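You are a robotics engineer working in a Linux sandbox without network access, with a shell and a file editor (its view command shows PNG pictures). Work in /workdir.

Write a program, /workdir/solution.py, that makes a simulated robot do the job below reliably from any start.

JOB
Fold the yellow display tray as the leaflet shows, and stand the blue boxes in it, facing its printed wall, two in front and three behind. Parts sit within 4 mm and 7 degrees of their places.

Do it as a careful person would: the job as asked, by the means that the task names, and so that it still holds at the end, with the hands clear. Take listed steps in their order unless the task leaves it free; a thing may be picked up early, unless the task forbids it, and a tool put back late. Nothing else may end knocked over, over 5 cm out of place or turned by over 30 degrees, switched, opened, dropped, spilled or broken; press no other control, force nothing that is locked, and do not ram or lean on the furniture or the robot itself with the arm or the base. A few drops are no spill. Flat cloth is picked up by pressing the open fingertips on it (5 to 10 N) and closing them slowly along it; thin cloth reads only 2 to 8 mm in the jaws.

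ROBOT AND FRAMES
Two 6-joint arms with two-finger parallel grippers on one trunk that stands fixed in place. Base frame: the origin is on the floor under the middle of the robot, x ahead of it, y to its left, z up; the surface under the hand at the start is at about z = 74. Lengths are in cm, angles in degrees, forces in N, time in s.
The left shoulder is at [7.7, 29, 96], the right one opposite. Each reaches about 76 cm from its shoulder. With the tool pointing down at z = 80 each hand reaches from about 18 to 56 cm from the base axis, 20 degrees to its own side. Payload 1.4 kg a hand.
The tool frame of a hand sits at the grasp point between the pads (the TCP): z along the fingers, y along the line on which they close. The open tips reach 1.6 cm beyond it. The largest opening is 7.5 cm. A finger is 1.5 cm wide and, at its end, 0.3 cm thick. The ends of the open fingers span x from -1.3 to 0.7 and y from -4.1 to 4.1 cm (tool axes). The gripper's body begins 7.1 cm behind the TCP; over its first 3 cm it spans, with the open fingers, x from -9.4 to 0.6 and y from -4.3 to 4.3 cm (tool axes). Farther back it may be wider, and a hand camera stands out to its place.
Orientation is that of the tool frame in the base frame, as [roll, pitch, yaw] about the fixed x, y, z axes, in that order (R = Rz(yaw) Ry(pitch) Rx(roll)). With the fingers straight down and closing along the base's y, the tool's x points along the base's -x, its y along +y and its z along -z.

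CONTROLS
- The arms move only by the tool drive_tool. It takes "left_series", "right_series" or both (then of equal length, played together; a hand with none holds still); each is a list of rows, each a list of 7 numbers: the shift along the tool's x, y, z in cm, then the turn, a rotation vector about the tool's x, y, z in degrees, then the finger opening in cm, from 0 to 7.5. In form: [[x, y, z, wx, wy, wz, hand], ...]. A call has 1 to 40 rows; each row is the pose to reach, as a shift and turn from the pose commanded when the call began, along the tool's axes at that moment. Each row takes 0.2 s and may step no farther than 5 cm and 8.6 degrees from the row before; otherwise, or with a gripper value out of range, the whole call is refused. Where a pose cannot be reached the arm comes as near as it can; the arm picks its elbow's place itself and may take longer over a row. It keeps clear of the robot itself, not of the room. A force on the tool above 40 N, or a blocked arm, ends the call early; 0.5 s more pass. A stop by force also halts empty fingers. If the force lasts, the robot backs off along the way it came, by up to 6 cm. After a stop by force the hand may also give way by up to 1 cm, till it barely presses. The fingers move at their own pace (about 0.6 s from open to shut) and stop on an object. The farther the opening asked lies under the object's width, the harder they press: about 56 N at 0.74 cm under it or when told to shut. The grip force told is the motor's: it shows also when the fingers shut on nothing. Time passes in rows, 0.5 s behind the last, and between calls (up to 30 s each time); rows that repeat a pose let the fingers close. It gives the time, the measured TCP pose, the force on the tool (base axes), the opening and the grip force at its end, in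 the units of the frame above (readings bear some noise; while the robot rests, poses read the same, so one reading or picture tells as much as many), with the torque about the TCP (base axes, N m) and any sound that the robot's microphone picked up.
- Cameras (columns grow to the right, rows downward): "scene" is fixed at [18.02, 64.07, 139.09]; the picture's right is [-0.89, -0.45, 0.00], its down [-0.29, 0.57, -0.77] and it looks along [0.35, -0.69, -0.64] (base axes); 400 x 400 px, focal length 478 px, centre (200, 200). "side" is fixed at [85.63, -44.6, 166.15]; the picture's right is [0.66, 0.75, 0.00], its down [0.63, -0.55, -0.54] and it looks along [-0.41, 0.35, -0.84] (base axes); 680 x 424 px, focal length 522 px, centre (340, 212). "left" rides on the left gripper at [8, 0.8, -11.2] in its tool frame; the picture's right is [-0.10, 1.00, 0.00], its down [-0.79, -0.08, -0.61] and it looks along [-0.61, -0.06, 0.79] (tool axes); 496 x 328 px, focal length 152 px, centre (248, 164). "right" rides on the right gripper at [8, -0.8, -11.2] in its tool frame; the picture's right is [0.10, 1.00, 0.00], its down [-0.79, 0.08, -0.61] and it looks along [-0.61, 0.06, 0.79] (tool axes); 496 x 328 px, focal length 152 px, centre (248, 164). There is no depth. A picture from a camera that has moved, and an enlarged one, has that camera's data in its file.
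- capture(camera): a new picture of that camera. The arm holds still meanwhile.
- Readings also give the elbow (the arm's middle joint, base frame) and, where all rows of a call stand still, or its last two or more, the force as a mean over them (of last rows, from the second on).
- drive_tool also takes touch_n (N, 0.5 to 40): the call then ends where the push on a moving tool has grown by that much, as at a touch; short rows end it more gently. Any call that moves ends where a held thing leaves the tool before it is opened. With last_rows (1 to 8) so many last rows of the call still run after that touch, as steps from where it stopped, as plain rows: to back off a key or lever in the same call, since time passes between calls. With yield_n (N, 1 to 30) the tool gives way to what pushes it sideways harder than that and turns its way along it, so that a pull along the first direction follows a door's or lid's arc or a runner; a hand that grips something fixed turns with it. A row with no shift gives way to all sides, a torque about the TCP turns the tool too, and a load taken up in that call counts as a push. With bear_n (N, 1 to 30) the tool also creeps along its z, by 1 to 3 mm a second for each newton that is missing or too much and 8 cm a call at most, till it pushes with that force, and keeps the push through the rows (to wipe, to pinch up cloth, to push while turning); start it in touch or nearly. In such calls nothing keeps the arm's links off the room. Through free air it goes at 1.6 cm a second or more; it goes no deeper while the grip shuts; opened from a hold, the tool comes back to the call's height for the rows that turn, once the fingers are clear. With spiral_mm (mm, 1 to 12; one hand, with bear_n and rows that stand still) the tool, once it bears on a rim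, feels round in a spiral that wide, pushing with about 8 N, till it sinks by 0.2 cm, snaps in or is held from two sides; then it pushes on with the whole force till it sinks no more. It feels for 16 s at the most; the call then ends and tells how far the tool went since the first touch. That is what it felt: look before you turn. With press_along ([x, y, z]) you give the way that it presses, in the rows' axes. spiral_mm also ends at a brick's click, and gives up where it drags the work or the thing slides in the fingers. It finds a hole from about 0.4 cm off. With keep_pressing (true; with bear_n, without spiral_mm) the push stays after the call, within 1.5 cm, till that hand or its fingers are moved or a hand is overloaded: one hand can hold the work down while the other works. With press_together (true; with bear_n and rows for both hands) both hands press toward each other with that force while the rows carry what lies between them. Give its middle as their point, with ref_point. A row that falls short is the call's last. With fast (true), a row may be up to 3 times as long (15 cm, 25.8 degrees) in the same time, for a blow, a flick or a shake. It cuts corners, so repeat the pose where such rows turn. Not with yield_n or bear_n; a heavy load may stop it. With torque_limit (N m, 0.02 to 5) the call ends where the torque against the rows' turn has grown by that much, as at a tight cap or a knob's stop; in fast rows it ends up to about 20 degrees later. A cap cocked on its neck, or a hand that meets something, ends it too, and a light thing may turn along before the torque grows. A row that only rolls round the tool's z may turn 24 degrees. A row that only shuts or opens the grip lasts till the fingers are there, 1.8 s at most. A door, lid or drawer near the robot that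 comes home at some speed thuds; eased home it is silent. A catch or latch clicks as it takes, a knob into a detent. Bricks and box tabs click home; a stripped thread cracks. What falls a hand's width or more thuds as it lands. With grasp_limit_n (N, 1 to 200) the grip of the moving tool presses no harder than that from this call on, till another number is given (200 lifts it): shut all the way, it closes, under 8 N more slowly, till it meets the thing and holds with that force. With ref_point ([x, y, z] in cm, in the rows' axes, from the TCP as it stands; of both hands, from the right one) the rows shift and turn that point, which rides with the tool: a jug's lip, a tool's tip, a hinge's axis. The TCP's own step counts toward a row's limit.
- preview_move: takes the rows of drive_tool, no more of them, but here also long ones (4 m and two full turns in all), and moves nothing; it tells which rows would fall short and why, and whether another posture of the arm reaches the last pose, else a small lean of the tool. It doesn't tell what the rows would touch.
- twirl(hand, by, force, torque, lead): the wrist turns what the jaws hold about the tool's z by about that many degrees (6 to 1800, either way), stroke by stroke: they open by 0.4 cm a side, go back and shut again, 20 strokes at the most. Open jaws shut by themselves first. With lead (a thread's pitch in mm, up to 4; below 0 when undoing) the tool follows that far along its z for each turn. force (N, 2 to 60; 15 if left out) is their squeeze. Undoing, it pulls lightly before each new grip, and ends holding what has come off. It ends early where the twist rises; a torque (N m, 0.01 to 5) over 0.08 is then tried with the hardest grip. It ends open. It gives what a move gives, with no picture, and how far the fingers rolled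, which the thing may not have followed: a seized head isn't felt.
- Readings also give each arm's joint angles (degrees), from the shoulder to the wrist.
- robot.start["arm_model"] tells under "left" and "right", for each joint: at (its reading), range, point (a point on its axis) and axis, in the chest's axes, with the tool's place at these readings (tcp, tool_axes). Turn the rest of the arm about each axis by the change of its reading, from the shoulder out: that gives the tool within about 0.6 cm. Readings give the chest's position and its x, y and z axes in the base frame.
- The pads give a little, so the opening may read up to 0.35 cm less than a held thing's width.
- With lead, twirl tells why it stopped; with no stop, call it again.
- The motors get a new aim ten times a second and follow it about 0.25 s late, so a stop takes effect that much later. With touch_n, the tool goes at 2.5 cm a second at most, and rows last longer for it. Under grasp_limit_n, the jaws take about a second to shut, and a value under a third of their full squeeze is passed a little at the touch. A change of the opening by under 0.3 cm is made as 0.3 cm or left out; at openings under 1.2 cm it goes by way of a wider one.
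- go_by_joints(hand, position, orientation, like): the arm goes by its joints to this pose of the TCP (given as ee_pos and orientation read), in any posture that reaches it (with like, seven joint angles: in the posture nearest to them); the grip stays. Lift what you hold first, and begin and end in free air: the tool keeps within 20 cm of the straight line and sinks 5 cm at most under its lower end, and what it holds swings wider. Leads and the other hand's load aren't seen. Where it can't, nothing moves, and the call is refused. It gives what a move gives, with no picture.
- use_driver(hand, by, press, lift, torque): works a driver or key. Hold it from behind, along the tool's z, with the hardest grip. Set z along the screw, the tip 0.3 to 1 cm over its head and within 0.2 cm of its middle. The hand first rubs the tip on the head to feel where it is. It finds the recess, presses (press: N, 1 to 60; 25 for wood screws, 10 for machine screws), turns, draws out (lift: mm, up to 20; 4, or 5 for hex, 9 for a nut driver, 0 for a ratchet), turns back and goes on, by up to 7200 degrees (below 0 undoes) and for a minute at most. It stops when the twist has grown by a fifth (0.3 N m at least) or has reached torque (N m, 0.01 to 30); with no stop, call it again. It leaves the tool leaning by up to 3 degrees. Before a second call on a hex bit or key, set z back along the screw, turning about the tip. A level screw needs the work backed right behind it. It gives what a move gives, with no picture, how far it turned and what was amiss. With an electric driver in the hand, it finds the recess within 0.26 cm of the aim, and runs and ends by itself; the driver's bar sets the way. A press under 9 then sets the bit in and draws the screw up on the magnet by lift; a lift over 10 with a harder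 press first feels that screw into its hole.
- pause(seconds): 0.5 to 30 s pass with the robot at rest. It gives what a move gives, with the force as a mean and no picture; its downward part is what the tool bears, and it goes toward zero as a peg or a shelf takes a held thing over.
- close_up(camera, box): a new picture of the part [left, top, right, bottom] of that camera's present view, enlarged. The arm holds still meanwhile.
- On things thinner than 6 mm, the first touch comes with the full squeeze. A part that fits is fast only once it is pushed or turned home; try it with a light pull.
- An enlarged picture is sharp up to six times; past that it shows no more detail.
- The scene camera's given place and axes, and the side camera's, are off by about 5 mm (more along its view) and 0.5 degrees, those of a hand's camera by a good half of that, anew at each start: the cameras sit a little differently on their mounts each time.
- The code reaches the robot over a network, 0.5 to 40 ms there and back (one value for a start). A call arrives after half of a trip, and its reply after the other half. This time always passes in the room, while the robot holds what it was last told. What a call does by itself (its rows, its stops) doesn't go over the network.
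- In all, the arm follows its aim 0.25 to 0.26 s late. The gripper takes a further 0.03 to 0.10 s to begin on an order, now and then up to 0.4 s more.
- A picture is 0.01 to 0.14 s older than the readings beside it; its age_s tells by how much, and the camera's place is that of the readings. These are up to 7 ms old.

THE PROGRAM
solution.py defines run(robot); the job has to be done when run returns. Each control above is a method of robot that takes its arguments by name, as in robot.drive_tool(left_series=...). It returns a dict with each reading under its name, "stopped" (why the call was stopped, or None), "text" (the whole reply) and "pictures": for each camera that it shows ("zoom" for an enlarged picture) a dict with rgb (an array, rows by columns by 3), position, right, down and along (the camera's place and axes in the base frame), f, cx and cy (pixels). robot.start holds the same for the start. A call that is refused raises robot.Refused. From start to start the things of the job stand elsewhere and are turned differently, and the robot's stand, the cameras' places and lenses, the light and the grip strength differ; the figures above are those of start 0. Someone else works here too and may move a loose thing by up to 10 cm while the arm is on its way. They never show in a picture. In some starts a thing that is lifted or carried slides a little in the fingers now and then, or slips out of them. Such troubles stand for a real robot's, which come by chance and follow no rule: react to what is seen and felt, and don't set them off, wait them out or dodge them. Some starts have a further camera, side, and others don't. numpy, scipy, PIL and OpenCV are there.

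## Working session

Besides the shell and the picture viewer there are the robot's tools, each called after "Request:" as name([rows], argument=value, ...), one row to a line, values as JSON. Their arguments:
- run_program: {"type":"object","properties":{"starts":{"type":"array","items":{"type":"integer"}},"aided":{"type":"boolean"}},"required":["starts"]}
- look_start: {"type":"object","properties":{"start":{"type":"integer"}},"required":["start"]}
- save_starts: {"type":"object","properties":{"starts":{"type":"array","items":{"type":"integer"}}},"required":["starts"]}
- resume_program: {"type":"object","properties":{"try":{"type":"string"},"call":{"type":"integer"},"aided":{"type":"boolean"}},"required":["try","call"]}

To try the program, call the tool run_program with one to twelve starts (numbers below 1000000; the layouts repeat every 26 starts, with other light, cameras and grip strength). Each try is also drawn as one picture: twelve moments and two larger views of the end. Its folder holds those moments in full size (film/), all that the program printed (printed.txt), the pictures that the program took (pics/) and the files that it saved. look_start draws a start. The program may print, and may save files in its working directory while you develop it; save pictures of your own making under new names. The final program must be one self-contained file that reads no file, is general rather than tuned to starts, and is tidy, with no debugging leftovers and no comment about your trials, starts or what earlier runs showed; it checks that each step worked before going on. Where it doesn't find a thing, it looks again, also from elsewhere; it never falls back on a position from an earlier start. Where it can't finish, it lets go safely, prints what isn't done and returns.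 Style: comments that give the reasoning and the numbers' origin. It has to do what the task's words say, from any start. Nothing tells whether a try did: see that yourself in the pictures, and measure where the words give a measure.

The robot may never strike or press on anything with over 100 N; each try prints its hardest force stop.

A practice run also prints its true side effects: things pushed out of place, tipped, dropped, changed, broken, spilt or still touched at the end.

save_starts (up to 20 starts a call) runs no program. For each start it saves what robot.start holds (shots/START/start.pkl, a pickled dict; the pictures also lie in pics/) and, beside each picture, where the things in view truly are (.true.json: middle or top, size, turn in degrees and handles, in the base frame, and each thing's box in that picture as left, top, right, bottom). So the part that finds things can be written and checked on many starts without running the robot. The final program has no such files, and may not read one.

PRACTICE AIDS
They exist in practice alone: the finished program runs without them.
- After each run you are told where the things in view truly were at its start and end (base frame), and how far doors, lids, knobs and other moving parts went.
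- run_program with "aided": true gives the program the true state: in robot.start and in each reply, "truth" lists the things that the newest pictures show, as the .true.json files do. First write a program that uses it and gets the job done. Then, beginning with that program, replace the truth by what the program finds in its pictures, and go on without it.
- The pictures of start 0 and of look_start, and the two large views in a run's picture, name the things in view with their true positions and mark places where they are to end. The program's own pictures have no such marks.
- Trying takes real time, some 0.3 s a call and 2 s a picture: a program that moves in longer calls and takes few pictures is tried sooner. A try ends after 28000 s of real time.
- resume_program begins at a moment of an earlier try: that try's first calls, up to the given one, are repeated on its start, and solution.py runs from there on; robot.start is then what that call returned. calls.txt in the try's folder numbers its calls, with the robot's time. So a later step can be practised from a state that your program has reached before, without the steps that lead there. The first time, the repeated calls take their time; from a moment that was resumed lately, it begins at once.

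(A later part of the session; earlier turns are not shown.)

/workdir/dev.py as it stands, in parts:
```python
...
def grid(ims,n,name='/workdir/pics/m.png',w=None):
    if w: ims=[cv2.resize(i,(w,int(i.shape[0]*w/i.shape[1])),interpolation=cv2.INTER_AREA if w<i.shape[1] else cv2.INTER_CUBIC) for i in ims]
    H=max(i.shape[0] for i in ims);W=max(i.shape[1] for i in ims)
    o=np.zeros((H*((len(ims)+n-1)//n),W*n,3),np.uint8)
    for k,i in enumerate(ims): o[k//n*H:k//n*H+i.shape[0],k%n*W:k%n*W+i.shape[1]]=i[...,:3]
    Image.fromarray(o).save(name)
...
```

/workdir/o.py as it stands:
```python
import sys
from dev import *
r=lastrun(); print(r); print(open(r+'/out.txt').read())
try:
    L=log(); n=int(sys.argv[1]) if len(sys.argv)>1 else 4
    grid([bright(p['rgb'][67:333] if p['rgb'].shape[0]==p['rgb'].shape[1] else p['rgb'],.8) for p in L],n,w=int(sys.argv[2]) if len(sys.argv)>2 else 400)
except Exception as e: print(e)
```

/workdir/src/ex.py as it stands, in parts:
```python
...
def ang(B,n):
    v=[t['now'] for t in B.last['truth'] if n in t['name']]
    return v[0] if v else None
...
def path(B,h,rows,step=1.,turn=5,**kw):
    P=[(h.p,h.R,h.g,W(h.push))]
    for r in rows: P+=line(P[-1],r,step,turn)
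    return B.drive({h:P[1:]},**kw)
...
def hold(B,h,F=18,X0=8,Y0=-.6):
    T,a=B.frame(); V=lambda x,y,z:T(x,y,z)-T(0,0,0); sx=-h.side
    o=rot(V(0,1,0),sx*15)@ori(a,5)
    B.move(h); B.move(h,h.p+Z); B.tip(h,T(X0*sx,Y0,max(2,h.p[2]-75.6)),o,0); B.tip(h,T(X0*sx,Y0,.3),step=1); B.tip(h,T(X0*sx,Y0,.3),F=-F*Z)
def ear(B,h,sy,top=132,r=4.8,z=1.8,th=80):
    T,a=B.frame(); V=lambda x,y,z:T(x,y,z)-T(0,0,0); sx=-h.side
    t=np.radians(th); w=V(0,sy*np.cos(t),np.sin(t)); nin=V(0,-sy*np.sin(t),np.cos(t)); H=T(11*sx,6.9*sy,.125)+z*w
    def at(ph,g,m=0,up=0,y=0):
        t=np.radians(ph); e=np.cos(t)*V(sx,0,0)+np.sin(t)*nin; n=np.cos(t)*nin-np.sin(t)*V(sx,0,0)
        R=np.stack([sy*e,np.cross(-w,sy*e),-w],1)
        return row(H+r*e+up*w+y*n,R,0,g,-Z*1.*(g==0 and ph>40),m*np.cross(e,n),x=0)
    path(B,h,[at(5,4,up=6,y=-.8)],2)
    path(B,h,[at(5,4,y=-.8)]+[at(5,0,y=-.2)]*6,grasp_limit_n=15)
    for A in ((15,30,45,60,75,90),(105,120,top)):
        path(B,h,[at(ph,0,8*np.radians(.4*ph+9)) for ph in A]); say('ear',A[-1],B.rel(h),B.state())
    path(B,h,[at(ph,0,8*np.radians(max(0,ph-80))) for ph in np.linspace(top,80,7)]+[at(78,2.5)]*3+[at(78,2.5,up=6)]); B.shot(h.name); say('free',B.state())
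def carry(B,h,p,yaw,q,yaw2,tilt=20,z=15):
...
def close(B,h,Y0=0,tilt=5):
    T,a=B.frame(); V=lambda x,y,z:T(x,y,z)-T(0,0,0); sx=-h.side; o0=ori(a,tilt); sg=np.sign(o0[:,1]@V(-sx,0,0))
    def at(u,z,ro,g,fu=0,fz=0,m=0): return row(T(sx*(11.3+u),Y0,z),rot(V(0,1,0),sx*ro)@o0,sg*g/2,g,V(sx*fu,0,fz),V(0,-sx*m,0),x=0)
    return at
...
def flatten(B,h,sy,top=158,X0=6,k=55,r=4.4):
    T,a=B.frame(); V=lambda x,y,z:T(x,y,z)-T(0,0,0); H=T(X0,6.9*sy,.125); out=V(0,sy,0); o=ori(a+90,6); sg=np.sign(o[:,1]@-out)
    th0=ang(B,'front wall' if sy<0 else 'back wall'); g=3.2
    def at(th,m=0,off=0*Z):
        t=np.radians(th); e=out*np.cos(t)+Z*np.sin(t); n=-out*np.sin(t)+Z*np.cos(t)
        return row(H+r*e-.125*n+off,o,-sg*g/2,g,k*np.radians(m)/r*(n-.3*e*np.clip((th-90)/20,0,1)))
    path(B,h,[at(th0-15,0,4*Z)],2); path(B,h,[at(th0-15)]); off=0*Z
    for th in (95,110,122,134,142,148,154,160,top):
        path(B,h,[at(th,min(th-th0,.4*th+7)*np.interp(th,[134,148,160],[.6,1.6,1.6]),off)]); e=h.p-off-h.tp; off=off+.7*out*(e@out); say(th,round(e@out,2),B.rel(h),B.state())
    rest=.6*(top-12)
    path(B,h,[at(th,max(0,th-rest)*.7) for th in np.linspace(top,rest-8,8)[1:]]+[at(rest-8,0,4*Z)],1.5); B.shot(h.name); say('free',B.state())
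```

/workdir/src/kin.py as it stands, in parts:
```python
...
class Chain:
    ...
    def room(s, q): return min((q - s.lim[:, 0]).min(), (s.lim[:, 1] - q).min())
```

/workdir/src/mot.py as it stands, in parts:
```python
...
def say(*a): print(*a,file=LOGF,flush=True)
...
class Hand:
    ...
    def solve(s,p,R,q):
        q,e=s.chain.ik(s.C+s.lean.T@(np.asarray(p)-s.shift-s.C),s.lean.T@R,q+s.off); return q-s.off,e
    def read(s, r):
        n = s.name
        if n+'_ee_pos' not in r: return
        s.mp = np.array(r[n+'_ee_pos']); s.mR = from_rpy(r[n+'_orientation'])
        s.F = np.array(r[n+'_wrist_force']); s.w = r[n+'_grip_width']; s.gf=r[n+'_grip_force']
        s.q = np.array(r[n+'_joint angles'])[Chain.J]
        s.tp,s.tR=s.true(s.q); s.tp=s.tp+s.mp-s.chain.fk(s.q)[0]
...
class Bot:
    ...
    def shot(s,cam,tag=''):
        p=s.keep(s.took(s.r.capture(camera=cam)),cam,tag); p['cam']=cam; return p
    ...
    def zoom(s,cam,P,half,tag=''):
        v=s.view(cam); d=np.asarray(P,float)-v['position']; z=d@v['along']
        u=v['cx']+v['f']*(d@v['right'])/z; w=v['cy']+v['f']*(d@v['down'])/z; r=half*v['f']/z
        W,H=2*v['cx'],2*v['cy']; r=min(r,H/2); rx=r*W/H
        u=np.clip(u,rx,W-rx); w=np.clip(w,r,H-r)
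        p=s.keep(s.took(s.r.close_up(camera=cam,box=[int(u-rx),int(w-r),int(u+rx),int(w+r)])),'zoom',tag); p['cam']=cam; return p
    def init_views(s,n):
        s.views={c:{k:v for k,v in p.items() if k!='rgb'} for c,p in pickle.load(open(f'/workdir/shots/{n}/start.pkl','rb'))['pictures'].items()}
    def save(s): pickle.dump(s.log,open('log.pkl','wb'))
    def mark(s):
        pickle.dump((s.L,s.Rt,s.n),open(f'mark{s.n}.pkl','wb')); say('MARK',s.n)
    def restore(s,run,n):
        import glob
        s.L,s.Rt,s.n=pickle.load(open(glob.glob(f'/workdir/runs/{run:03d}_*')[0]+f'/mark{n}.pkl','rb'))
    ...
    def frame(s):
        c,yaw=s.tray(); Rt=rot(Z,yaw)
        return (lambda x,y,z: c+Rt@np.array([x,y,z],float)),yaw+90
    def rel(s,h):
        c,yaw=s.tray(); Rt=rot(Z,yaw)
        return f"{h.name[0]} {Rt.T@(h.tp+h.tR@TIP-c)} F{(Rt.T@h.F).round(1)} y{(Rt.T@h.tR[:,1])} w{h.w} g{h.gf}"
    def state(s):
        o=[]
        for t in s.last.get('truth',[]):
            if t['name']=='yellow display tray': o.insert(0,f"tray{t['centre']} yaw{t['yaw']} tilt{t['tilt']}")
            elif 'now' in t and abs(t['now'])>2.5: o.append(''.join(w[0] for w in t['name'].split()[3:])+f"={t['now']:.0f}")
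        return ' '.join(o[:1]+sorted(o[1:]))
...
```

Request:
resume_program(try="044_start11", call=169, aided=true)

```text
start 11: the program ran to its end; ended at 381 s after 28 calls; force stops 0; side effects: offer tray is still touched; picture: runs/049_start11/film.png
truly, at the start (base frame, cm): yellow display tray middle [47.2, -6.9, 74.1], turned -91.0 degrees; cistern block box middle [40.4, 20.1, 78.1], turned -107.0 degrees; cistern block box middle [49.7, 25.2, 78.1], turned -81.0 degrees; cistern block box middle [28.3, -24.8, 78.1], turned -69.0 degrees; cistern block box middle [41.0, -40.0, 78.1], turned -106.0 degrees; cistern block box middle [57.0, -37.3, 78.1], turned -111.0 degrees; yellow display tray left front ear middle [38.1, 7.4, 74.1], turned to 0.0 degrees (shut 90.0, open 0.0); yellow display tray left outer wall middle [47.6, 7.1, 74.1], turned to 0.0 degrees (shut 90.0, open 0.0); yellow display tray left wall top middle [47.6, 10.1, 74.1], turned to 0.0 degrees (shut 90.0, open 0.0); yellow display tray front wall middle [37.7, -6.7, 74.1], turned to 0.0 degrees (shut 90.0, open 0.0); yellow display tray left inner wall middle [47.7, 13.0, 74.1], turned to 0.0 degrees (shut 90.0, open 0.0); yellow display tray left back ear middle [57.0, 6.9, 74.1], turned to 0.0 degrees (shut 90.0, open 0.0); yellow display tray back wall middle [56.8, -7.1, 74.1], turned to 0.0 degrees (shut 90.0, open 0.0); yellow display tray right front ear middle [37.5, -20.8, 74.1], turned to 0.0 degrees (shut 90.0, open 0.0); yellow display tray right outer wall middle [46.9, -20.9, 74.1], turned to 0.0 degrees (shut 90.0, open 0.0); yellow display tray right wall top middle [46.8, -23.9, 74.1], turned to 0.0 degrees (shut 90.0, open 0.0)
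truly, at the end (base frame, cm): yellow display tray middle [37.3, -3.0, 74.1], turned -104.0 degrees; cistern block box middle [57.7, 17.1, 78.1], turned -90.0 degrees; cistern block box middle [50.2, 25.6, 78.1], turned -81.0 degrees; cistern block box middle [51.5, -29.1, 78.1], turned -91.0 degrees; cistern block box middle [59.6, -26.9, 78.1], turned -90.0 degrees; cistern block box middle [57.0, -37.3, 78.1], turned -111.0 degrees; yellow display tray left outer wall middle [40.7, 10.6, 74.2], turned to 0.4 degrees (shut 90.0, open 0.0); yellow display tray left wall top middle [41.5, 13.5, 74.2], turned to 0.2 degrees (shut 90.0, open 0.0); yellow display tray left back ear middle [48.0, 8.9, 76.6], turned to -3.6 degrees (shut 90.0, open 0.0); yellow display tray front wall middle [30.8, -1.3, 76.8], turned to 93.7 degrees (shut 90.0, open 0.0); yellow display tray left front ear middle [32.0, 12.1, 76.8], turned to -41.8 degrees (shut 90.0, open 0.0); yellow display tray right front ear middle [25.6, -13.7, 76.8], turned to -41.8 degrees (shut 90.0, open 0.0); yellow display tray left inner wall middle [42.1, 16.2, 75.1], turned to 19.7 degrees (shut 90.0, open 0.0); yellow display tray back wall middle [44.4, -4.7, 76.8], turned to 80.7 degrees (shut 90.0, open 0.0); yellow display tray right outer wall middle [33.9, -16.5, 74.2], turned to 0.1 degrees (shut 90.0, open 0.0); yellow display tray right wall top middle [33.2, -19.4, 74.2], turned to 0.2 degrees (shut 90.0, open 0.0)
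truly, parts that move: yellow display tray left front ear turns from 90 (shut) to 0 (open) degrees: 0 at the start, -78.9 to 0 on the way, -41.8 at the end; yellow display tray left outer wall turns from 90 (shut) to 0 (open) degrees: 0 at the start, 0 to 0.5 on the way, 0.4 at the end; yellow display tray left wall top turns from 90 (shut) to 0 (open) degrees: 0 at the start, 0 to 0.2 on the way, 0.2 at the end; yellow display tray front wall turns from 90 (shut) to 0 (open) degrees: 0 at the start, 0 to 161.4 on the way, 93.7 at the end; yellow display tray left inner wall turns from 90 (shut) to 0 (open) degrees: 0 at the start, 0 to 19.7 on the way, 19.7 at the end; yellow display tray left back ear turns from 90 (shut) to 0 (open) degrees: 0 at the start, -3.6 to 0 on the way, -3.6 at the end; yellow display tray back wall turns from 90 (shut) to 0 (open) degrees: 0 at the start, 0 to 117.9 on the way, 80.7 at the end; yellow display tray right front ear turns from 90 (shut) to 0 (open) degrees: 0 at the start, -78.9 to 0 on the way, -41.8 at the end
```

```bash
cd /workdir; python o.py 3 500
```

```text
/workdir/runs/049_start11
95 0.23 r [5.71 4.78 3.93] F[-3.7  8.  -2.7] y[-0.   -1.    0.02] w3.26 g0.7 tray[38.5, -3.4, 74.1] yaw-98.0 tilt0 bw=100 fw=81 lbe=-4 lfe=-7 liw=20 rbe=-4
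110 0.19 r [5.79 3.69 3.66] F[-0.5  3.6 -1.2] y[-0.   -1.    0.02] w3.26 g1.4 tray[38.5, -3.4, 74.1] yaw-98.0 tilt0 bw=115 fw=81 lbe=-4 lfe=-7 liw=20 rbe=-4
122 -0.54 r [5.83 3.61 3.6 ] F[1.2 4.5 2.6] y[-0. -1.  0.] w3.26 g2.1 tray[38.5, -3.4, 74.1] yaw-98.0 tilt0 bw=115 fw=81 lbe=-4 lfe=-7 liw=20 rbe=-4
134 -1.13 r [5.84 3.53 3.51] F[2.2 5.5 4.3] y[-0.01 -1.   -0.04] w3.29 g2.8 tray[38.5, -3.4, 74.1] yaw-98.0 tilt0 bw=115 fw=81 lbe=-4 lfe=-7 liw=20 rbe=-4
142 -0.81 r [6.01 3.36 3.08] F[ 1.3  8.4 12.2] y[ 0.03 -1.   -0.06] w3.29 g4.3 tray[38.2, -3.2, 74.1] yaw-100.0 tilt0 bw=118 fw=81 lbe=-4 lfe=-7 liw=20 rbe=-4
148 -0.96 r [6.07 3.26 2.45] F[ 2.2 13.4 18.1] y[ 0.02 -1.   -0.08] w3.37 g6.0 tray[38.2, -3.2, 74.1] yaw-100.0 tilt0 bw=118 fw=81 lbe=-4 lfe=-7 liw=20 rbe=-4
154 -1.4 r [5.95 3.55 1.82] F[ 2.1  9.1 17. ] y[ 0.03 -0.99 -0.13] w3.33 g5.8 tray[38.2, -3.2, 74.1] yaw-100.0 tilt0 bw=118 fw=81 lbe=-4 lfe=-7 liw=20 rbe=-4
160 -1.8 r [5.82 3.82 1.31] F[ 1.9 10.8 15.5] y[ 0.02 -0.98 -0.18] w3.33 g5.5 tray[38.2, -3.2, 74.1] yaw-100.0 tilt0 bw=118 fw=81 lbe=-4 lfe=-7 liw=20 rbe=-4
166 -1.97 r [5.71 3.93 1.1 ] F[ 2.4 11.1 13.1] y[ 0.02 -0.97 -0.24] w3.37 g6.2 tray[38.2, -3.2, 74.1] yaw-100.0 tilt0 bw=118 fw=81 lbe=-4 lfe=-7 liw=20 rbe=-4
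free tray[37.3, -3.0, 74.1] yaw-104.0 tilt0 bw=81 fw=81 lbe=-4 lfe=-7 liw=20 rbe=-4
95 0.24 r [ 5.32 -4.79  4.45] F[-2.  -0.2  1. ] y[ 0.01 -1.   -0.01] w3.26 g0.3 tray[37.3, -3.0, 74.1] yaw-104.0 tilt0 bw=81 fw=94 lbe=-4 lfe=-7 liw=20 rfe=-7
110 0.31 r [ 5.33 -3.58  4.21] F[-0.4 -3.4  0.2] y[ 0.   -1.   -0.02] w3.26 g1.1 tray[37.3, -3.0, 74.1] yaw-104.0 tilt0 bw=81 fw=110 lbe=-4 lfe=-7 liw=20 rfe=-7
122 0.39 r [ 5.33 -2.64  3.77] F[ 4.8 -5.   2.5] y[ 0.   -1.   -0.02] w3.26 g0.4 tray[37.3, -3.0, 74.1] yaw-104.0 tilt0 bw=81 fw=124 lbe=-4 lfe=-7 liw=20 rfe=-7
134 0.31 r [ 5.34 -1.96  3.21] F[ 1.9 -4.2  4.9] y[ 0.   -1.   -0.04] w3.26 g0.5 tray[37.3, -3.0, 74.1] yaw-104.0 tilt0 bw=81 fw=137 lbe=-4 lfe=-7 liw=20 rfe=-7
142 0.32 r [ 5.35 -1.52  2.74] F[ 4.6 -6.2 14.8] y[ 0.01 -1.   -0.04] w3.26 g1.0 tray[37.3, -3.0, 74.1] yaw-104.0 tilt0 bw=81 fw=144 lbe=-4 lfe=-21 liw=20 rfe=-21
148 0.29 r [ 5.4  -1.25  2.27] F[ 2.7 -6.  21.6] y[ 0.01 -1.   -0.06] w3.26 g1.6 tray[37.3, -3.0, 74.1] yaw-104.0 tilt0 bw=81 fw=152 lbe=-4 lfe=-43 liw=20 rfe=-43
154 0.19 r [ 5.44 -1.12  1.69] F[ 0.2 -2.  21. ] y[ 0.01 -1.   -0.06] w3.22 g0.1 tray[37.3, -3.0, 74.1] yaw-104.0 tilt0 bw=81 fw=161 lbe=-4 lfe=-77 liw=20 rfe=-77
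160 -0.11 r [ 5.47 -1.23  1.62] F[ 0.6 -0.6 25.5] y[ 0.01 -1.   -0.06] w3.22 g0.0 tray[37.3, -3.0, 74.1] yaw-104.0 tilt0 bw=81 fw=161 lbe=-4 lfe=-79 liw=20 rfe=-79
166 -0.42 r [ 5.5  -1.41  1.5 ] F[ 2.   1.  27.4] y[ 0.01 -1.   -0.05] w3.18 g0.0 tray[37.3, -3.0, 74.1] yaw-104.0 tilt0 bw=81 fw=161 lbe=-4 lfe=-79 liw=20 rfe=-79
free tray[37.3, -3.0, 74.1] yaw-104.0 tilt0 bw=81 fw=94 lbe=-4 lfe=-42 liw=20 rfe=-42
tray[37.3, -3.0, 74.1] yaw-104.0 tilt0 bw=81 fw=94 lbe=-4 lfe=-42 liw=20 rfe=-42
MARK 197
```

```bash
cd /workdir
python - <<'E'
s=open('src/ex.py').read()
s=s.replace("for th in (95,110,122,134,142,148,154,160,top):","for th in (95,110,122,134,142,146,top):")
s=s.replace("""    path(B,h,[at(5,4,up=6,y=-.8)],2)
    path(B,h,[at(5,4,y=-.8)]+[at(5,0,y=-.2)]*6,grasp_limit_n=15)
    for A in ((15,""","""    e0=ang(B,h.name+(' front' if sy<0 else ' back')+' ear') or e0
    path(B,h,[at(e0,4,up=6)],2)
    path(B,h,[at(e0,4)]+[at(e0,0)]*6,grasp_limit_n=15)
    for A in ((0,15,""").replace("z=1.8,th=80):","z=1.8,th=80,e0=-25):")
open('src/ex.py','w').write(s)
E
cat > solution.py <<'E'
import sys; sys.path.insert(0,'/workdir/src')
from ex import *
def run(robot):
    B=Bot(robot); B.init_views(11); B.restore(44,169); L,R=B.L,B.Rt
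    hold(B,L,F=20,X0=8,Y0=.3); B.shot('right')
    flatten(B,R,1,top=150); flatten(B,R,-1,top=150); B.mark()
    ear(B,R,-1,top=145,th=89); ear(B,R,1,top=145,th=89); B.mark()
    at=close(B,R); path(B,R,[at(12.5,8,35,0)],2); path(B,R,[at(12.5,.7,35,0)]); hold(B,L,F=20,X0=4); B.mark()
    at=close(B,R); T,a=B.frame(); ex=T(1,0,0)-T(0,0,0); off=0
    for i,A in enumerate(([(9.3,.7,38,0,-1),(8.7,2.9,38,0,-1,1),(7.4,4.7,38,0,-1.5,1),(5.8,6.2,38,0,-2),(3.8,7.2,38,0,-2.5),(1,7.7,38,1.5,-2.5),(-2.2,7.1,38,3,-2.5,-2)],
        [(-2.3,6,32,3,-3,-6)],[(-2.3,5,25,2.7,-3,-8)],[(-2.1,4,15,2.3,-3,-8)],[(-1.8,3,6,1.9,-2,-7)],[(-1.5,1.8,0,1.6,-1,-5)],[(-.85,1.8,0,.8,-1,-2)]*3,[(-.85,1.8,0,.3,-1,-2)]*3,[(-2,1.8,0,3.5)]*3)):
        path(B,R,[at(v[0]+off,*v[1:]) for v in A],grasp_limit_n=40); e=(R.p-R.tp)@ex-off; off+=.5*e
        B.zoom('scene',T(12,0,3),9); say(A[-1],round(e,2),B.rel(R),B.state())
    B.mark(); B.save()
E
```

```text
(no output)
```

Request:
resume_program(try="044_start11", call=169, aided=true)

```text
start 11: the program crashed; ended at 383 s after 28 calls; force stops 0; side effects: offer tray is still touched; picture: runs/050_start11/film.png
truly, at the start (base frame, cm): yellow display tray middle [47.2, -6.9, 74.1], turned -91.0 degrees; cistern block box middle [40.4, 20.1, 78.1], turned -107.0 degrees; cistern block box middle [49.7, 25.2, 78.1], turned -81.0 degrees; cistern block box middle [28.3, -24.8, 78.1], turned -69.0 degrees; cistern block box middle [41.0, -40.0, 78.1], turned -106.0 degrees; cistern block box middle [57.0, -37.3, 78.1], turned -111.0 degrees; yellow display tray left front ear middle [38.1, 7.4, 74.1], turned to 0.0 degrees (shut 90.0, open 0.0); yellow display tray left outer wall middle [47.6, 7.1, 74.1], turned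 to 0.0 degrees (shut 90.0, open 0.0); yellow display tray left wall top middle [47.6, 10.1, 74.1], turned to 0.0 degrees (shut 90.0, open 0.0); yellow display tray front wall middle [37.7, -6.7, 74.1], turned to 0.0 degrees (shut 90.0, open 0.0); yellow display tray left inner wall middle [47.7, 13.0, 74.1], turned to 0.0 degrees (shut 90.0, open 0.0); yellow display tray left back ear middle [57.0, 6.9, 74.1], turned to 0.0 degrees (shut 90.0, open 0.0); yellow display tray back wall middle [56.8, -7.1, 74.1], turned to 0.0 degrees (shut 90.0, open 0.0); yellow display tray right front ear middle [37.5, -20.8, 74.1], turned to 0.0 degrees (shut 90.0, open 0.0); yellow display tray right outer wall middle [46.9, -20.9, 74.1], turned to 0.0 degrees (shut 90.0, open 0.0); yellow display tray right wall top middle [46.8, -23.9, 74.1], turned to 0.0 degrees (shut 90.0, open 0.0)
truly, at the end (base frame, cm): yellow display tray middle [37.9, -3.2, 74.1], turned -101.0 degrees; cistern block box middle [57.7, 17.1, 78.1], turned -90.0 degrees; cistern block box middle [50.2, 25.6, 78.1], turned -81.0 degrees; cistern block box middle [51.5, -29.1, 78.1], turned -91.0 degrees; cistern block box middle [59.6, -26.9, 78.1], turned -90.0 degrees; cistern block box middle [57.0, -37.3, 78.1], turned -111.0 degrees; yellow display tray left outer wall middle [40.6, 10.5, 74.2], turned to 0.5 degrees (shut 90.0, open 0.0); yellow display tray left wall top middle [41.2, 13.5, 74.2], turned to 0.2 degrees (shut 90.0, open 0.0); yellow display tray front wall middle [31.1, -1.9, 76.8], turned to 89.6 degrees (shut 90.0, open 0.0); yellow display tray left back ear middle [48.0, 9.2, 76.6], turned to -3.6 degrees (shut 90.0, open 0.0); yellow display tray left front ear middle [31.9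, 11.7, 76.7], turned to -35.7 degrees (shut 90.0, open 0.0); yellow display tray right front ear middle [26.8, -14.8, 76.7], turned to -35.7 degrees (shut 90.0, open 0.0); yellow display tray left inner wall middle [41.7, 16.2, 75.1], turned to 19.7 degrees (shut 90.0, open 0.0); yellow display tray back wall middle [45.1, -4.6, 76.8], turned to 80.7 degrees (shut 90.0, open 0.0); yellow display tray right outer wall middle [35.3, -17.0, 74.2], turned to 0.1 degrees (shut 90.0, open 0.0); yellow display tray right wall top middle [34.7, -19.9, 74.2], turned to 0.2 degrees (shut 90.0, open 0.0)
truly, parts that move: yellow display tray left front ear turns from 90 (shut) to 0 (open) degrees: 0 at the start, -70.4 to 0 on the way, -35.7 at the end; yellow display tray left outer wall turns from 90 (shut) to 0 (open) degrees: 0 at the start, 0 to 0.5 on the way, 0.5 at the end; yellow display tray left wall top turns from 90 (shut) to 0 (open) degrees: 0 at the start, 0 to 0.2 on the way, 0.2 at the end; yellow display tray front wall turns from 90 (shut) to 0 (open) degrees: 0 at the start, 0 to 159.3 on the way, 89.6 at the end; yellow display tray left inner wall turns from 90 (shut) to 0 (open) degrees: 0 at the start, 0 to 19.7 on the way, 19.7 at the end; yellow display tray left back ear turns from 90 (shut) to 0 (open) degrees: 0 at the start, -3.6 to 0 on the way, -3.6 at the end; yellow display tray back wall turns from 90 (shut) to 0 (open) degrees: 0 at the start, 0 to 120.1 on the way, 80.7 at the end; yellow display tray right front ear turns from 90 (shut) to 0 (open) degrees: 0 at the start, -70.4 to 0 on the way, -35.7 at the end
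Traceback (most recent call last):
  File "solution.py", line 7, in run
    ear(B,R,-1,top=145,th=89); ear(B,R,1,top=145,th=89); B.mark()
    ~~~^^^^^^^^^^^^^^^^^^^^^^
  File "/workdir/src/ex.py", line 73, in ear
    path(B,h,[at(e0,4,up=6)],2)
    ~~~~^^^^^^^^^^^^^^^^^^^^^^^
  File "/workdir/src/ex.py", line 35, in path
    return B.drive({h:P[1:]},**kw)
           ~~~~~~~^^^^^^^^^^^^^^^^
  File "/workdir/src/mot.py", line 71, in drive
    if worst>.1: s.save(); raise RuntimeError(f'IK short {h.name} {worst} {q}')
                           ^^^^^^^^^^^^^^^^^^^^^^^^^^^^^^^^^^^^^^^^^^^^^^^^^^^^
RuntimeError: IK short right 60.58689970145357 [ 32.13  -4.87 145.3   42.13  89.74 172.76]
```

```bash
cd /workdir; sed -i "s#print(open(r+'/out.txt').read())#import re; print(re.sub(r' ?(y\\\\[[^]]*\\\\]|, 74.1| tilt0)','',open(r+'/out.txt').read()))#" o.py; python o.py 3 400
```

```text
/workdir/runs/050_start11
95 0.29 r [5.86 4.72 3.99] F[ 1.9 -0.5 -1.9] w3.26 g0.5 tra yaw-98.0 bw=100 fw=81 lbe=-4 lfe=-7 liw=20 rbe=-4
110 0.33 r [5.86 3.54 3.67] F[-2.2  6.7  0.2] w3.26 g1.6 tra yaw-98.0 bw=117 fw=81 lbe=-4 lfe=-7 liw=20 rbe=-4
122 -0.26 r [5.93 3.32 3.52] F[0.8 3.9 3.3] w3.26 g1.6 tra yaw-98.0 bw=120 fw=81 lbe=-4 lfe=-7 liw=20 rbe=-4
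134 -0.91 r [5.91 3.27 3.46] F[-0.5  7.9  5.2] w3.26 g2.4 tra yaw-98.0 bw=120 fw=81 lbe=-4 lfe=-7 liw=20 rbe=-4
142 -1.01 r [6.11 2.98 2.96] F[ 1.  11.1 14. ] w3.33 g4.4 tra yaw-98.0 bw=120 fw=81 lbe=-4 lfe=-7 liw=20 rbe=-4
146 -1.15 r [6.1  3.   2.63] F[ 1.7 12.3 17.3] w3.33 g6.1 tra yaw-98.0 bw=120 fw=81 lbe=-4 lfe=-7 liw=20 rbe=-4
150 -1.28 r [6.09 3.01 2.43] F[ 2.9 12.4 17.9] w3.37 g5.7 tra yaw-98.0 bw=120 fw=81 lbe=-4 lfe=-7 liw=20 rbe=-4
free tra yaw-101.0 bw=81 fw=81 lbe=-4 lfe=-7 liw=20 rbe=-4
95 0.17 r [ 5.42 -4.85  4.54] F[ 2.  -3.7 -0.7] w3.26 g0.4 tra yaw-101.0 bw=81 fw=93 lbe=-4 lfe=-7 liw=20 rfe=-7
110 0.32 r [ 5.41 -3.57  4.31] F[ 3.7 -5.   0.4] w3.26 g1.3 tra yaw-101.0 bw=81 fw=109 lbe=-4 lfe=-7 liw=20 rfe=-7
122 0.38 r [ 5.38 -2.65  3.87] F[ 2.6 -4.6  1.8] w3.26 g1.2 tra yaw-101.0 bw=81 fw=124 lbe=-4 lfe=-7 liw=20 rfe=-7
134 0.33 r [ 5.37 -1.95  3.21] F[ 3.6 -3.6  5. ] w3.26 g0.7 tra yaw-101.0 bw=81 fw=136 lbe=-4 lfe=-7 liw=20 rfe=-7
142 0.32 r [ 5.38 -1.52  2.78] F[ 0.7 -4.7 12.7] w3.26 g1.8 tra yaw-101.0 bw=81 fw=144 lbe=-4 lfe=-20 liw=20 rfe=-20
146 0.3 r [ 5.43 -1.34  2.48] F[ 0.7 -5.1 18.2] w3.26 g1.6 tra yaw-101.0 bw=81 fw=149 lbe=-4 lfe=-34 liw=20 rfe=-34
150 0.39 r [ 5.49 -1.05  1.81] F[-0.4 -2.1 18.4] w3.26 g0.3 tra yaw-101.0 bw=81 fw=159 lbe=-4 lfe=-70 liw=20 rfe=-70
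free tra yaw-101.0 bw=81 fw=90 lbe=-4 lfe=-36 liw=20 rfe=-36
MARK 197
```

```bash
cd /workdir; sed -i 's# ?(y\\\[# ?(\\by\\[#' o.py; cat o.py | head -4; ls runs/050*/film; grep -E "^(1[0-9][0-9]|95|free)" runs/044*/out.txt | cut -c1-200 | head -16; python -c "
from dev import *
fs=sorted(glob.glob(run(50)+'/film/*'))
grid([np.array(Image.open(f)) for f in fs[1:7]],3,w=520)"
```

```text
import sys
from dev import *
r=lastrun(); print(r); import re; print(re.sub(r' ?(\by\[[^]]*\]|, 74.1| tilt0)','',open(r+'/out.txt').read()))
try:
00_345s.png
01_345s.png
02_345s.png
03_368s.png
04_368s.png
05_368s.png
06_368s.png
07_368s.png
08_368s.png
09_383s.png
10_383s.png
11_383s.png
95 1.39 r [5.98 4.37 3.94] F[-3.6  7.6 -2.1] y[ 0.04 -1.    0.06] w3.26 g1.3 tray[38.8, -3.3, 74.1] yaw-97.0 tilt0 bw=105 fw=70 liw=20
110 1.37 r [6.04 3.21 3.54] F[-0.9  6.1  0.6] y[ 0.04 -1.    0.09] w3.26 g1.9 tray[38.8, -3.3, 74.1] yaw-97.0 tilt0 bw=122 fw=70 liw=20
122 1.22 r [6.1  2.47 3.02] F[1.5 1.9 6.8] y[ 0.04 -0.99  0.12] w3.26 g0.7 tray[38.8, -3.3, 74.1] yaw-97.0 tilt0 bw=136 fw=70 liw=20
134 0.57 r [6.12 2.38 2.86] F[-0.2  2.6 12.8] y[ 0.04 -0.99  0.13] w3.26 g0.8 tray[38.8, -3.3, 74.1] yaw-97.0 tilt0 bw=138 fw=70 lbe=-7 liw=20 rbe=-7
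146 -0.17 r [6.05 2.52 2.48] F[-1.4  3.1 15.5] y[ 0.04 -0.99  0.12] w3.22 g0.0 tray[38.8, -3.3, 74.1] yaw-97.0 tilt0 bw=142 fw=70 lbe=-15 liw=20 rbe=-15
158 -1.6 r [5.95 3.6  1.61] F[ 1.8  0.7 13.4] y[ 0.04 -1.    0.05] w3.26 g0.5 tray[38.8, -3.3, 74.1] yaw-97.0 tilt0 bw=141 fw=70 lbe=-15 liw=20 rbe=-15
free tray[38.5, -3.4, 74.1] yaw-98.0 tilt0 bw=81 fw=70 lbe=-4 liw=20 rbe=-4
95 1.2 r [ 5.24 -3.77  4.46] F[ 3.  -6.5 -0.6] y[ 0.01 -1.   -0.04] w3.26 g0.7 tray[38.5, -3.4, 74.1] yaw-98.0 tilt0 bw=81 fw=107 lbe=-4 liw=20
110 1.0 r [ 5.22 -2.8   4.1 ] F[ 2.9 -6.8  1.7] y[ 0.   -1.   -0.07] w3.26 g1.8 tray[38.5, -3.4, 74.1] yaw-98.0 tilt0 bw=81 fw=120 lbe=-4 liw=20
122 0.83 r [ 5.22 -2.1   3.65] F[ 0.5 -4.1  2.9] y[ 0.01 -1.   -0.09] w3.26 g1.5 tray[38.5, -3.4, 74.1] yaw-98.0 tilt0 bw=81 fw=132 lbe=-4 liw=20
134 0.26 r [ 5.25 -1.93  3.35] F[ 0.5 -1.5  8.6] y[ 0.01 -1.   -0.09] w3.26 g0.9 tray[38.5, -3.4, 74.1] yaw-98.0 tilt0 bw=81 fw=136 lbe=-4 lfe=-3 liw=20 rfe=-3
146 -0.27 r [ 5.26 -1.86  3.02] F[ 1.9 -3.7 13.3] y[ 0.   -1.   -0.08] w3.22 g0.3 tray[38.5, -3.4, 74.1] yaw-98.0 tilt0 bw=81 fw=141 lbe=-4 lfe=-12 liw=20 rfe=-12
158 -0.93 r [ 5.27 -2.11  2.49] F[ 1.5 -3.8 17.4] y[ 0.01 -1.   -0.05] w3.22 g0.0 tray[38.5, -3.4, 74.1] yaw-98.0 tilt0 bw=81 fw=144 lbe=-4 lfe=-20 liw=20 rfe=-20
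free tray[38.5, -3.4, 74.1] yaw-98.0 tilt0 bw=81 fw=81 lbe=-4 lfe=-7 liw=20 rfe=-7
free tray[38.5, -3.4, 74.1] yaw-98.0 tilt0 bw=81 fw=77 lbe=-4 lfe=-7 liw=20 rfe=71
free tray[38.5, -3.4, 74.1] yaw-98.0 tilt0 bw=75 lbe=-4 lfe=-7 liw=20 rbe=72 rfe=71
```

View /workdir/pics/m.png

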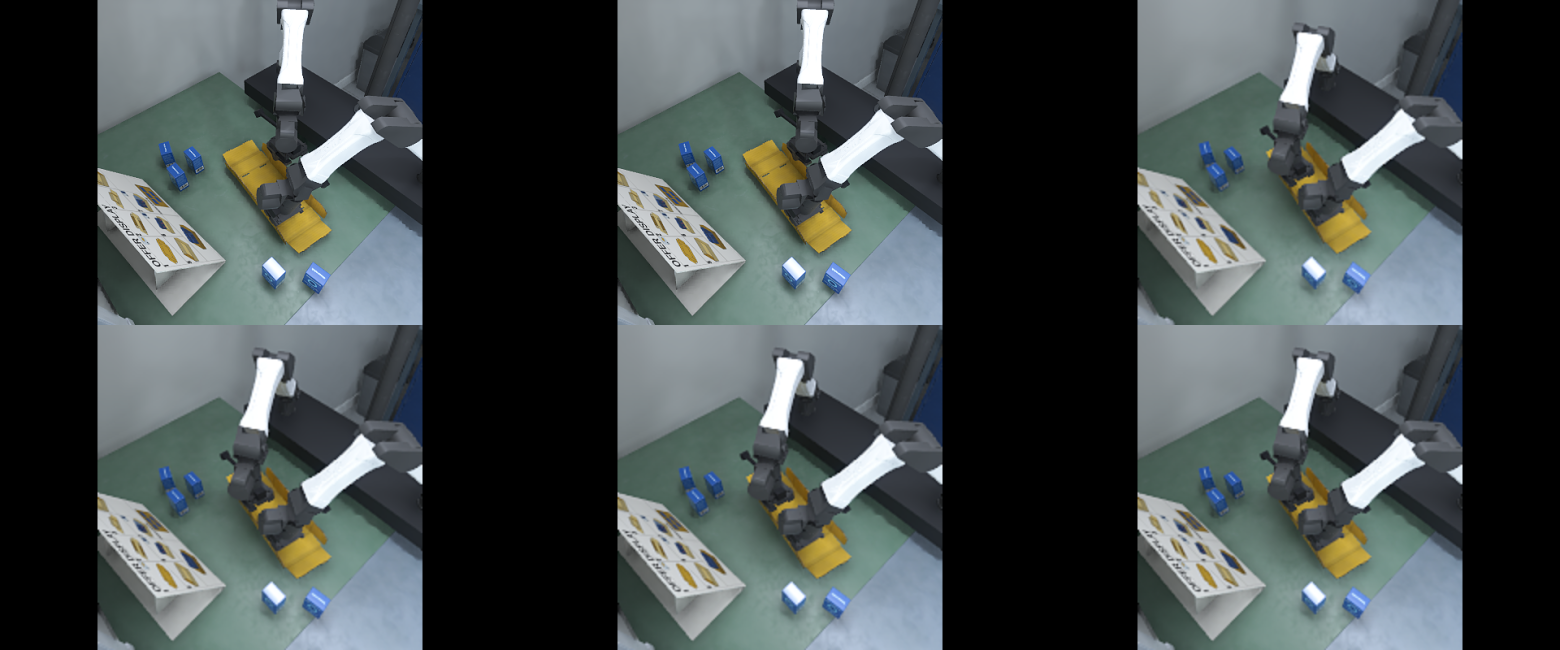

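```bash
cd /workdir
python - <<'E'
s=open('src/ex.py').read()
a=s.index("    e0=ang(B,h.name+("); b=s.index("    for A in ((0,15,")
s=s[:a]+"""    e1=0
    while h.chain.room(h.solve(*at(e1,0)[:2],h.qd)[0])<3: e1+=2
    def wide(ph,g,up=0): return (at(ph,g,up=up)[0],*at(e1,g)[1:])
    path(B,h,[wide(e0,6.5,6)],2)
    path(B,h,[wide(e0,6.5),wide(e1-10,3)]+[at(e1,0)]*6,grasp_limit_n=15); say('got',e1,B.rel(h),B.state())
"""+s[b:].replace("((0,15,","((max(e1,15),")
open('src/ex.py','w').write(s)
s=open('solution.py').read()
s=s.replace("Y0=.3","Y0=-2.5").replace("flatten(B,R,1,top=150); ","flatten(B,R,1,top=150); hold(B,L,F=20,X0=8,Y0=1); ")
open('solution.py','w').write(s)
E
```

```text
(no output)
```

Request:
resume_program(try="044_start11", call=169, aided=true)

```text
start 11: the program ran to its end; ended at 463 s after 70 calls; force stops 0; side effects: offer tray is still touched; offer tray right roll is still touched; offer tray right inner is still touched; picture: runs/051_start11/film.png
truly, at the start (base frame, cm): yellow display tray middle [47.2, -6.9, 74.1], turned -91.0 degrees; cistern block box middle [40.4, 20.1, 78.1], turned -107.0 degrees; cistern block box middle [49.7, 25.2, 78.1], turned -81.0 degrees; cistern block box middle [28.3, -24.8, 78.1], turned -69.0 degrees; cistern block box middle [41.0, -40.0, 78.1], turned -106.0 degrees; cistern block box middle [57.0, -37.3, 78.1], turned -111.0 degrees; yellow display tray left front ear middle [38.1, 7.4, 74.1], turned to 0.0 degrees (shut 90.0, open 0.0); yellow display tray left outer wall middle [47.6, 7.1, 74.1], turned to 0.0 degrees (shut 90.0, open 0.0); yellow display tray left wall top middle [47.6, 10.1, 74.1], turned to 0.0 degrees (shut 90.0, open 0.0); yellow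 display tray front wall middle [37.7, -6.7, 74.1], turned to 0.0 degrees (shut 90.0, open 0.0); yellow display tray left inner wall middle [47.7, 13.0, 74.1], turned to 0.0 degrees (shut 90.0, open 0.0); yellow display tray left back ear middle [57.0, 6.9, 74.1], turned to 0.0 degrees (shut 90.0, open 0.0); yellow display tray back wall middle [56.8, -7.1, 74.1], turned to 0.0 degrees (shut 90.0, open 0.0); yellow display tray right front ear middle [37.5, -20.8, 74.1], turned to 0.0 degrees (shut 90.0, open 0.0); yellow display tray right outer wall middle [46.9, -20.9, 74.1], turned to 0.0 degrees (shut 90.0, open 0.0); yellow display tray right wall top middle [46.8, -23.9, 74.1], turned to 0.0 degrees (shut 90.0, open 0.0)
truly, at the end (base frame, cm): yellow display tray middle [38.4, -3.4, 74.1], turned -99.0 degrees; cistern block box middle [57.7, 17.1, 78.1], turned -90.0 degrees; cistern block box middle [50.2, 25.6, 78.1], turned -81.0 degrees; cistern block box middle [51.5, -29.1, 78.1], turned -91.0 degrees; cistern block box middle [59.6, -26.9, 78.1], turned -90.0 degrees; cistern block box middle [57.0, -37.3, 78.1], turned -111.0 degrees; yellow display tray right inner wall middle [36.8, -13.4, 79.5], turned to 21.0 degrees (shut 90.0, open 0.0); yellow display tray right wall top middle [36.4, -16.2, 79.2], turned to 87.6 degrees (shut 90.0, open 0.0); yellow display tray right outer wall middle [36.5, -15.6, 76.6], turned to 67.7 degrees (shut 90.0, open 0.0); yellow display tray right front ear middle [32.7, -13.8, 76.9], turned to 86.4 degrees (shut 90.0, open 0.0); yellow display tray right back ear middle [40.6, -15.0, 76.9], turned to 86.4 degrees (shut 90.0, open 0.0); yellow display tray front wall middle [31.4, -2.3, 76.8], turned to 85.3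 degrees (shut 90.0, open 0.0); yellow display tray back wall middle [45.4, -4.5, 76.8], turned to 85.3 degrees (shut 90.0, open 0.0); yellow display tray left outer wall middle [40.6, 10.5, 74.2], turned to 0.5 degrees (shut 90.0, open 0.0); yellow display tray left front ear middle [31.7, 11.3, 76.5], turned to -36.4 degrees (shut 90.0, open 0.0); yellow display tray left wall top middle [41.1, 13.4, 74.2], turned to 0.2 degrees (shut 90.0, open 0.0)
truly, parts that move: yellow display tray left front ear turns from 90 (shut) to 0 (open) degrees: 0 at the start, -72.5 to 0 on the way, -36.4 at the end; yellow display tray left outer wall turns from 90 (shut) to 0 (open) degrees: 0 at the start, 0 to 0.5 on the way, 0.5 at the end; yellow display tray left wall top turns from 90 (shut) to 0 (open) degrees: 0 at the start, 0 to 0.2 on the way, 0.2 at the end; yellow display tray front wall turns from 90 (shut) to 0 (open) degrees: 0 at the start, 0 to 159.9 on the way, 85.3 at the end; yellow display tray left inner wall turns from 90 (shut) to 0 (open) degrees: 0 at the start, 0 to 19.7 on the way, 19.7 at the end; yellow display tray left back ear turns from 90 (shut) to 0 (open) degrees: 0 at the start, -48.2 to 0 on the way, -34.6 at the end; yellow display tray back wall turns from 90 (shut) to 0 (open) degrees: 0 at the start, 0 to 152.9 on the way, 85.3 at the end; yellow display tray right front ear turns from 90 (shut) to 0 (open) degrees: 0 at the start, -72.5 to 145.5 on the way, 86.4 at the end
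```

```bash
cd /workdir; python o.py 3 400
```

```text
/workdir/runs/051_start11
95 0.24 r [5.84 4.77 4.  ] F[-3.2  6.9 -2.2] w3.26 g0.3 tray[38.5, -3.4] yaw-98.0 bw=100 fw=81 lbe=-4 lfe=-7 liw=20 rbe=-4
110 0.31 r [5.87 3.57 3.65] F[-2.1  6.6  0.2] w3.26 g1.6 tray[38.5, -3.4] yaw-98.0 bw=117 fw=81 lbe=-4 lfe=-7 liw=20 rbe=-4
122 0.33 r [5.93 2.7  3.15] F[-3.2  7.1  1.7] w3.26 g1.0 tray[38.5, -3.4] yaw-98.0 bw=132 fw=81 lbe=-4 lfe=-7 liw=20 rbe=-4
134 -0.15 r [5.94 2.45 2.89] F[0.6 4.  4.1] w3.26 g1.7 tray[38.5, -3.4] yaw-98.0 bw=136 fw=81 lbe=-4 lfe=-7 liw=20 rbe=-4
142 -0.08 r [6.1  1.94 2.43] F[-0.9  8.9 12.2] w3.29 g2.8 tray[38.5, -3.4] yaw-98.0 bw=143 fw=81 lbe=-18 lfe=-7 liw=20 rbe=-18
146 0.1 r [6.23 1.58 2.09] F[-0.7  8.1 16.7] w3.29 g3.0 tray[38.5, -3.4] yaw-98.0 bw=148 fw=81 lbe=-29 lfe=-7 liw=20 rbe=-29
150 0.14 r [6.29 1.38 1.74] F[ 0.2  5.9 21.7] w3.29 g3.2 tray[38.5, -3.4] yaw-98.0 bw=153 fw=81 lbe=-48 lfe=-7 liw=20 rbe=-48
free tray[38.5, -3.4] yaw-98.0 bw=90 fw=81 lbe=-35 lfe=-7 liw=20 rbe=-35
95 0.2 r [ 5.33 -4.81  4.49] F[ 1.4 -3.3 -0.1] w3.26 g0.6 tray[38.5, -3.4] yaw-98.0 bw=90 fw=94 lbe=-35 lfe=-7 liw=20 rfe=-7
110 0.3 r [ 5.36 -3.59  4.26] F[ 2.4 -6.4  0.4] w3.26 g1.3 tray[38.5, -3.4] yaw-98.0 bw=90 fw=110 lbe=-35 lfe=-7 liw=20 rfe=-7
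122 0.31 r [ 5.37 -2.72  3.86] F[ 0.9 -4.4  2.5] w3.26 g1.9 tray[38.5, -3.4] yaw-98.0 bw=90 fw=124 lbe=-35 lfe=-7 liw=20 rfe=-7
134 0.29 r [ 5.37 -1.98  3.27] F[ 2.9 -4.   5.5] w3.26 g0.1 tray[38.5, -3.4] yaw-98.0 bw=90 fw=136 lbe=-35 lfe=-7 liw=20 rfe=-7
142 0.29 r [ 5.37 -1.56  2.79] F[ 2.1 -5.9 12.9] w3.26 g2.0 tray[38.5, -3.4] yaw-98.0 bw=90 fw=144 lbe=-35 lfe=-21 liw=20 rfe=-21
146 0.29 r [ 5.42 -1.36  2.5 ] F[ 1.6 -5.5 17.6] w3.26 g1.0 tray[38.5, -3.4] yaw-98.0 bw=90 fw=149 lbe=-35 lfe=-33 liw=20 rfe=-33
150 0.37 r [ 5.44 -1.09  1.75] F[ 1.6 -4.6 20.1] w3.26 g0.6 tray[38.5, -3.4] yaw-98.0 bw=90 fw=160 lbe=-35 lfe=-72 liw=20 rfe=-72
free tray[38.5, -3.4] yaw-98.0 bw=90 fw=90 lbe=-35 lfe=-36 liw=20 rfe=-36
MARK 202
got 4 r [15.88 -7.    1.81] F[ 0.2 -1.5  0.9] w3.55 g0.1 tray[38.5, -3.4] yaw-98.0 bw=90 lbe=-35 lfe=-36 liw=20 rfe=-15 riw=20
ear 90 r [11.   -2.33  1.98] F[0.3 1.5 1. ] w0.26 g18.0 tray[38.5, -3.4] yaw-98.0 bw=90 lbe=-35 lfe=-36 liw=20 rfe=90 riw=20
ear 145 r [ 7.14 -4.28  1.99] F[-0.1  0.6  1.8] w0.26 g17.3 tray[38.5, -3.4] yaw-98.0 bw=90 fw=89 lbe=-35 lfe=-36 liw=20 rfe=146
free tray[38.5, -3.4] yaw-98.0 bw=90 fw=89 lbe=-35 lfe=-36 liw=20 rfe=76
got 0 r [15.79  6.84  1.76] F[-1.1  4.5 -0.7] w3.81 g0.0 tray[38.5, -3.4] yaw-98.0 bw=89 lbe=-35 lfe=-36 liw=20 rbe=-17 riw=20
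ear 90 r [11.    2.27  1.81] F[-0.2  2.6  0. ] w0.22 g24.2 tray[38.5, -3.4] yaw-98.0 bw=89 lbe=-35 lfe=-36 rbe=90 rfe=76 riw=20
ear 145 r [7.8  3.86 1.93] F[2.5 1.1 2.6] w0.41 g16.9 tray[38.4, -3.4] yaw-99.0 bw=86 lbe=-35 lfe=-36 liw=20 rbe=133 rfe=76
free tray[38.4, -3.4] yaw-99.0 bw=86 lbe=-35 lfe=-36 liw=20 rbe=70 rfe=76
MARK 214
MARK 221
(-2.2, 7.1, 38, 3, -2.5, -2) 0.36 r [9.88 0.09 7.08] F[ 5.8 -2.4  7.5] w3.0 g0.0 tray[38.4, -3.4] yaw-99.0 bw=82 fw=82 lfe=-36 rbe=96 rfe=97 riw=41 row=91 rwt=9
(-2.3, 6, 32, 3, -3, -6) 0.39 r [9.8  0.17 6.87] F[ 5.2 -2.5 15.1] w2.96 g0.0 tray[38.4, -3.4] yaw-99.0 bw=82 fw=82 lfe=-36 rbe=108 rfe=109 riw=41 row=93 rwt=12
(-2.3, 5, 25, 2.7, -3, -8) 0.36 r [9.78 0.14 6.63] F[ 7.5 -3.9 19. ] w2.66 g0.1 tray[38.4, -3.4] yaw-99.0 bw=82 fw=82 lfe=-36 rbe=110 rfe=112 riw=44 row=93 rwt=16
(-2.1, 4, 15, 2.3, -3, -8) 0.53 r [9.66 0.14 6.35] F[ 6.8 -3.4 20.6] w2.33 g0.0 tray[38.4, -3.4] yaw-99.0 bw=82 fw=82 lfe=-36 rbe=114 rfe=118 riw=42 row=93 rwt=26
(-1.8, 3, 6, 1.9, -2, -7) 0.66 r [9.65 0.15 6.01] F[ 4.  -4.  22.7] w1.92 g0.0 tray[38.4, -3.4] yaw-99.0 bw=82 fw=82 lfe=-36 rbe=110 rfe=113 riw=27 row=93 rwt=51
(-1.5, 1.8, 0, 1.6, -1, -5) 0.78 r [9.67 0.19 5.68] F[ 2.6 -3.  24.6] w1.63 g0.1 tray[38.4, -3.4] yaw-99.0 bw=82 fw=82 lfe=-36 rbe=108 rfe=108 riw=16 row=92 rwt=74
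(-0.85, 1.8, 0, 0.8, -1, -2) 0.49 r [10.21  0.29  5.66] F[-1.  -2.  22.2] w0.81 g0.1 tray[38.4, -3.4] yaw-99.0 bw=82 fw=82 lfe=-36 rbe=108 rfe=108 riw=15 row=92 rwt=75
(-0.85, 1.8, 0, 0.3, -1, -2) -0.01 r [10.48  0.31  5.62] F[ 1.  -3.  21.2] w0.26 g0.1 tray[38.4, -3.4] yaw-99.0 bw=83 fw=83 lfe=-36 rbe=105 rfe=107 riw=15 row=92 rwt=76
(-2, 1.8, 0, 3.5) -0.29 r [11.23  0.34  5.47] F[-0.1 -1.2 18.3] w3.48 g0.9 tray[38.4, -3.4] yaw-99.0 bw=85 fw=85 lfe=-36 rbe=86 rfe=86 riw=21 row=68 rwt=88
MARK 239
```

```bash
cd /workdir
python - <<'E'
s=open('src/ex.py').read()
s=s.replace("(105,120,top)","(105,120,140,top)").replace("[at(78,2.5)]*3+[at(78,2.5,up=6)]","[at(83,2.5)]*3+[at(83,2.5,up=6)]").replace("np.linspace(top,80,7)","np.linspace(top,85,7)").replace("+[at(e1,0)]*6","+[at(e1,0)]*9")
open('src/ex.py','w').write(s)
E
cat > solution.py <<'E'
import sys; sys.path.insert(0,'/workdir/src')
from ex import *
def run(robot):
    B=Bot(robot); B.init_views(11); B.restore(51,202); L,R=B.L,B.Rt
    ear(B,R,-1,top=162,th=90,r=5.2,z=2.4); ear(B,R,1,top=162,th=90,r=5.4,z=2.7); B.mark()
    at=close(B,R); path(B,R,[at(12.5,8,35,0)],2); path(B,R,[at(12.5,.7,35,0)]); hold(B,L,F=20,X0=4); B.mark()
    at=close(B,R); T,a=B.frame(); ex=T(1,0,0)-T(0,0,0); off=0
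    for i,A in enumerate(([(9.3,.7,38,0,-1),(8.8,3,38,0,-1,1),(7.6,4.9,38,0,-1.5,1),(6.3,6.6,38,0,-2),(4.7,7.8,38,0,-2),(2.8,8.6,40,2,-2),(.4,8.7,40,4.4,-1.5,-1),(-2.2,7.5,40,4.8,-1.5,-1.5)],
        [(-3.1,5.8,32,4.6,-1.5,-3)],[(-3.1,4.5,22,4,-1.5,-4)],[(-2.7,3.3,14,3.2,-1,-4)],[(-1.9,2.3,7,2.2,-1,-4)],[(-1.3,1.8,2,1.4,-1,-3)],[(-.85,1.7,0,.8,-1,-2)]*3,[(-.85,1.7,0,.3,-1,-2)]*3,[(-2,1.8,0,3.5)]*3)):
        path(B,R,[at(v[0]+off,*v[1:]) for v in A],grasp_limit_n=40); e=(R.p-R.tp)@ex-off; off+=.5*e
        B.zoom('scene',T(12,0,3),9); say(A[-1],round(e,2),B.rel(R),B.state())
    B.mark(); B.save()
E
```

```text
(no output)
```

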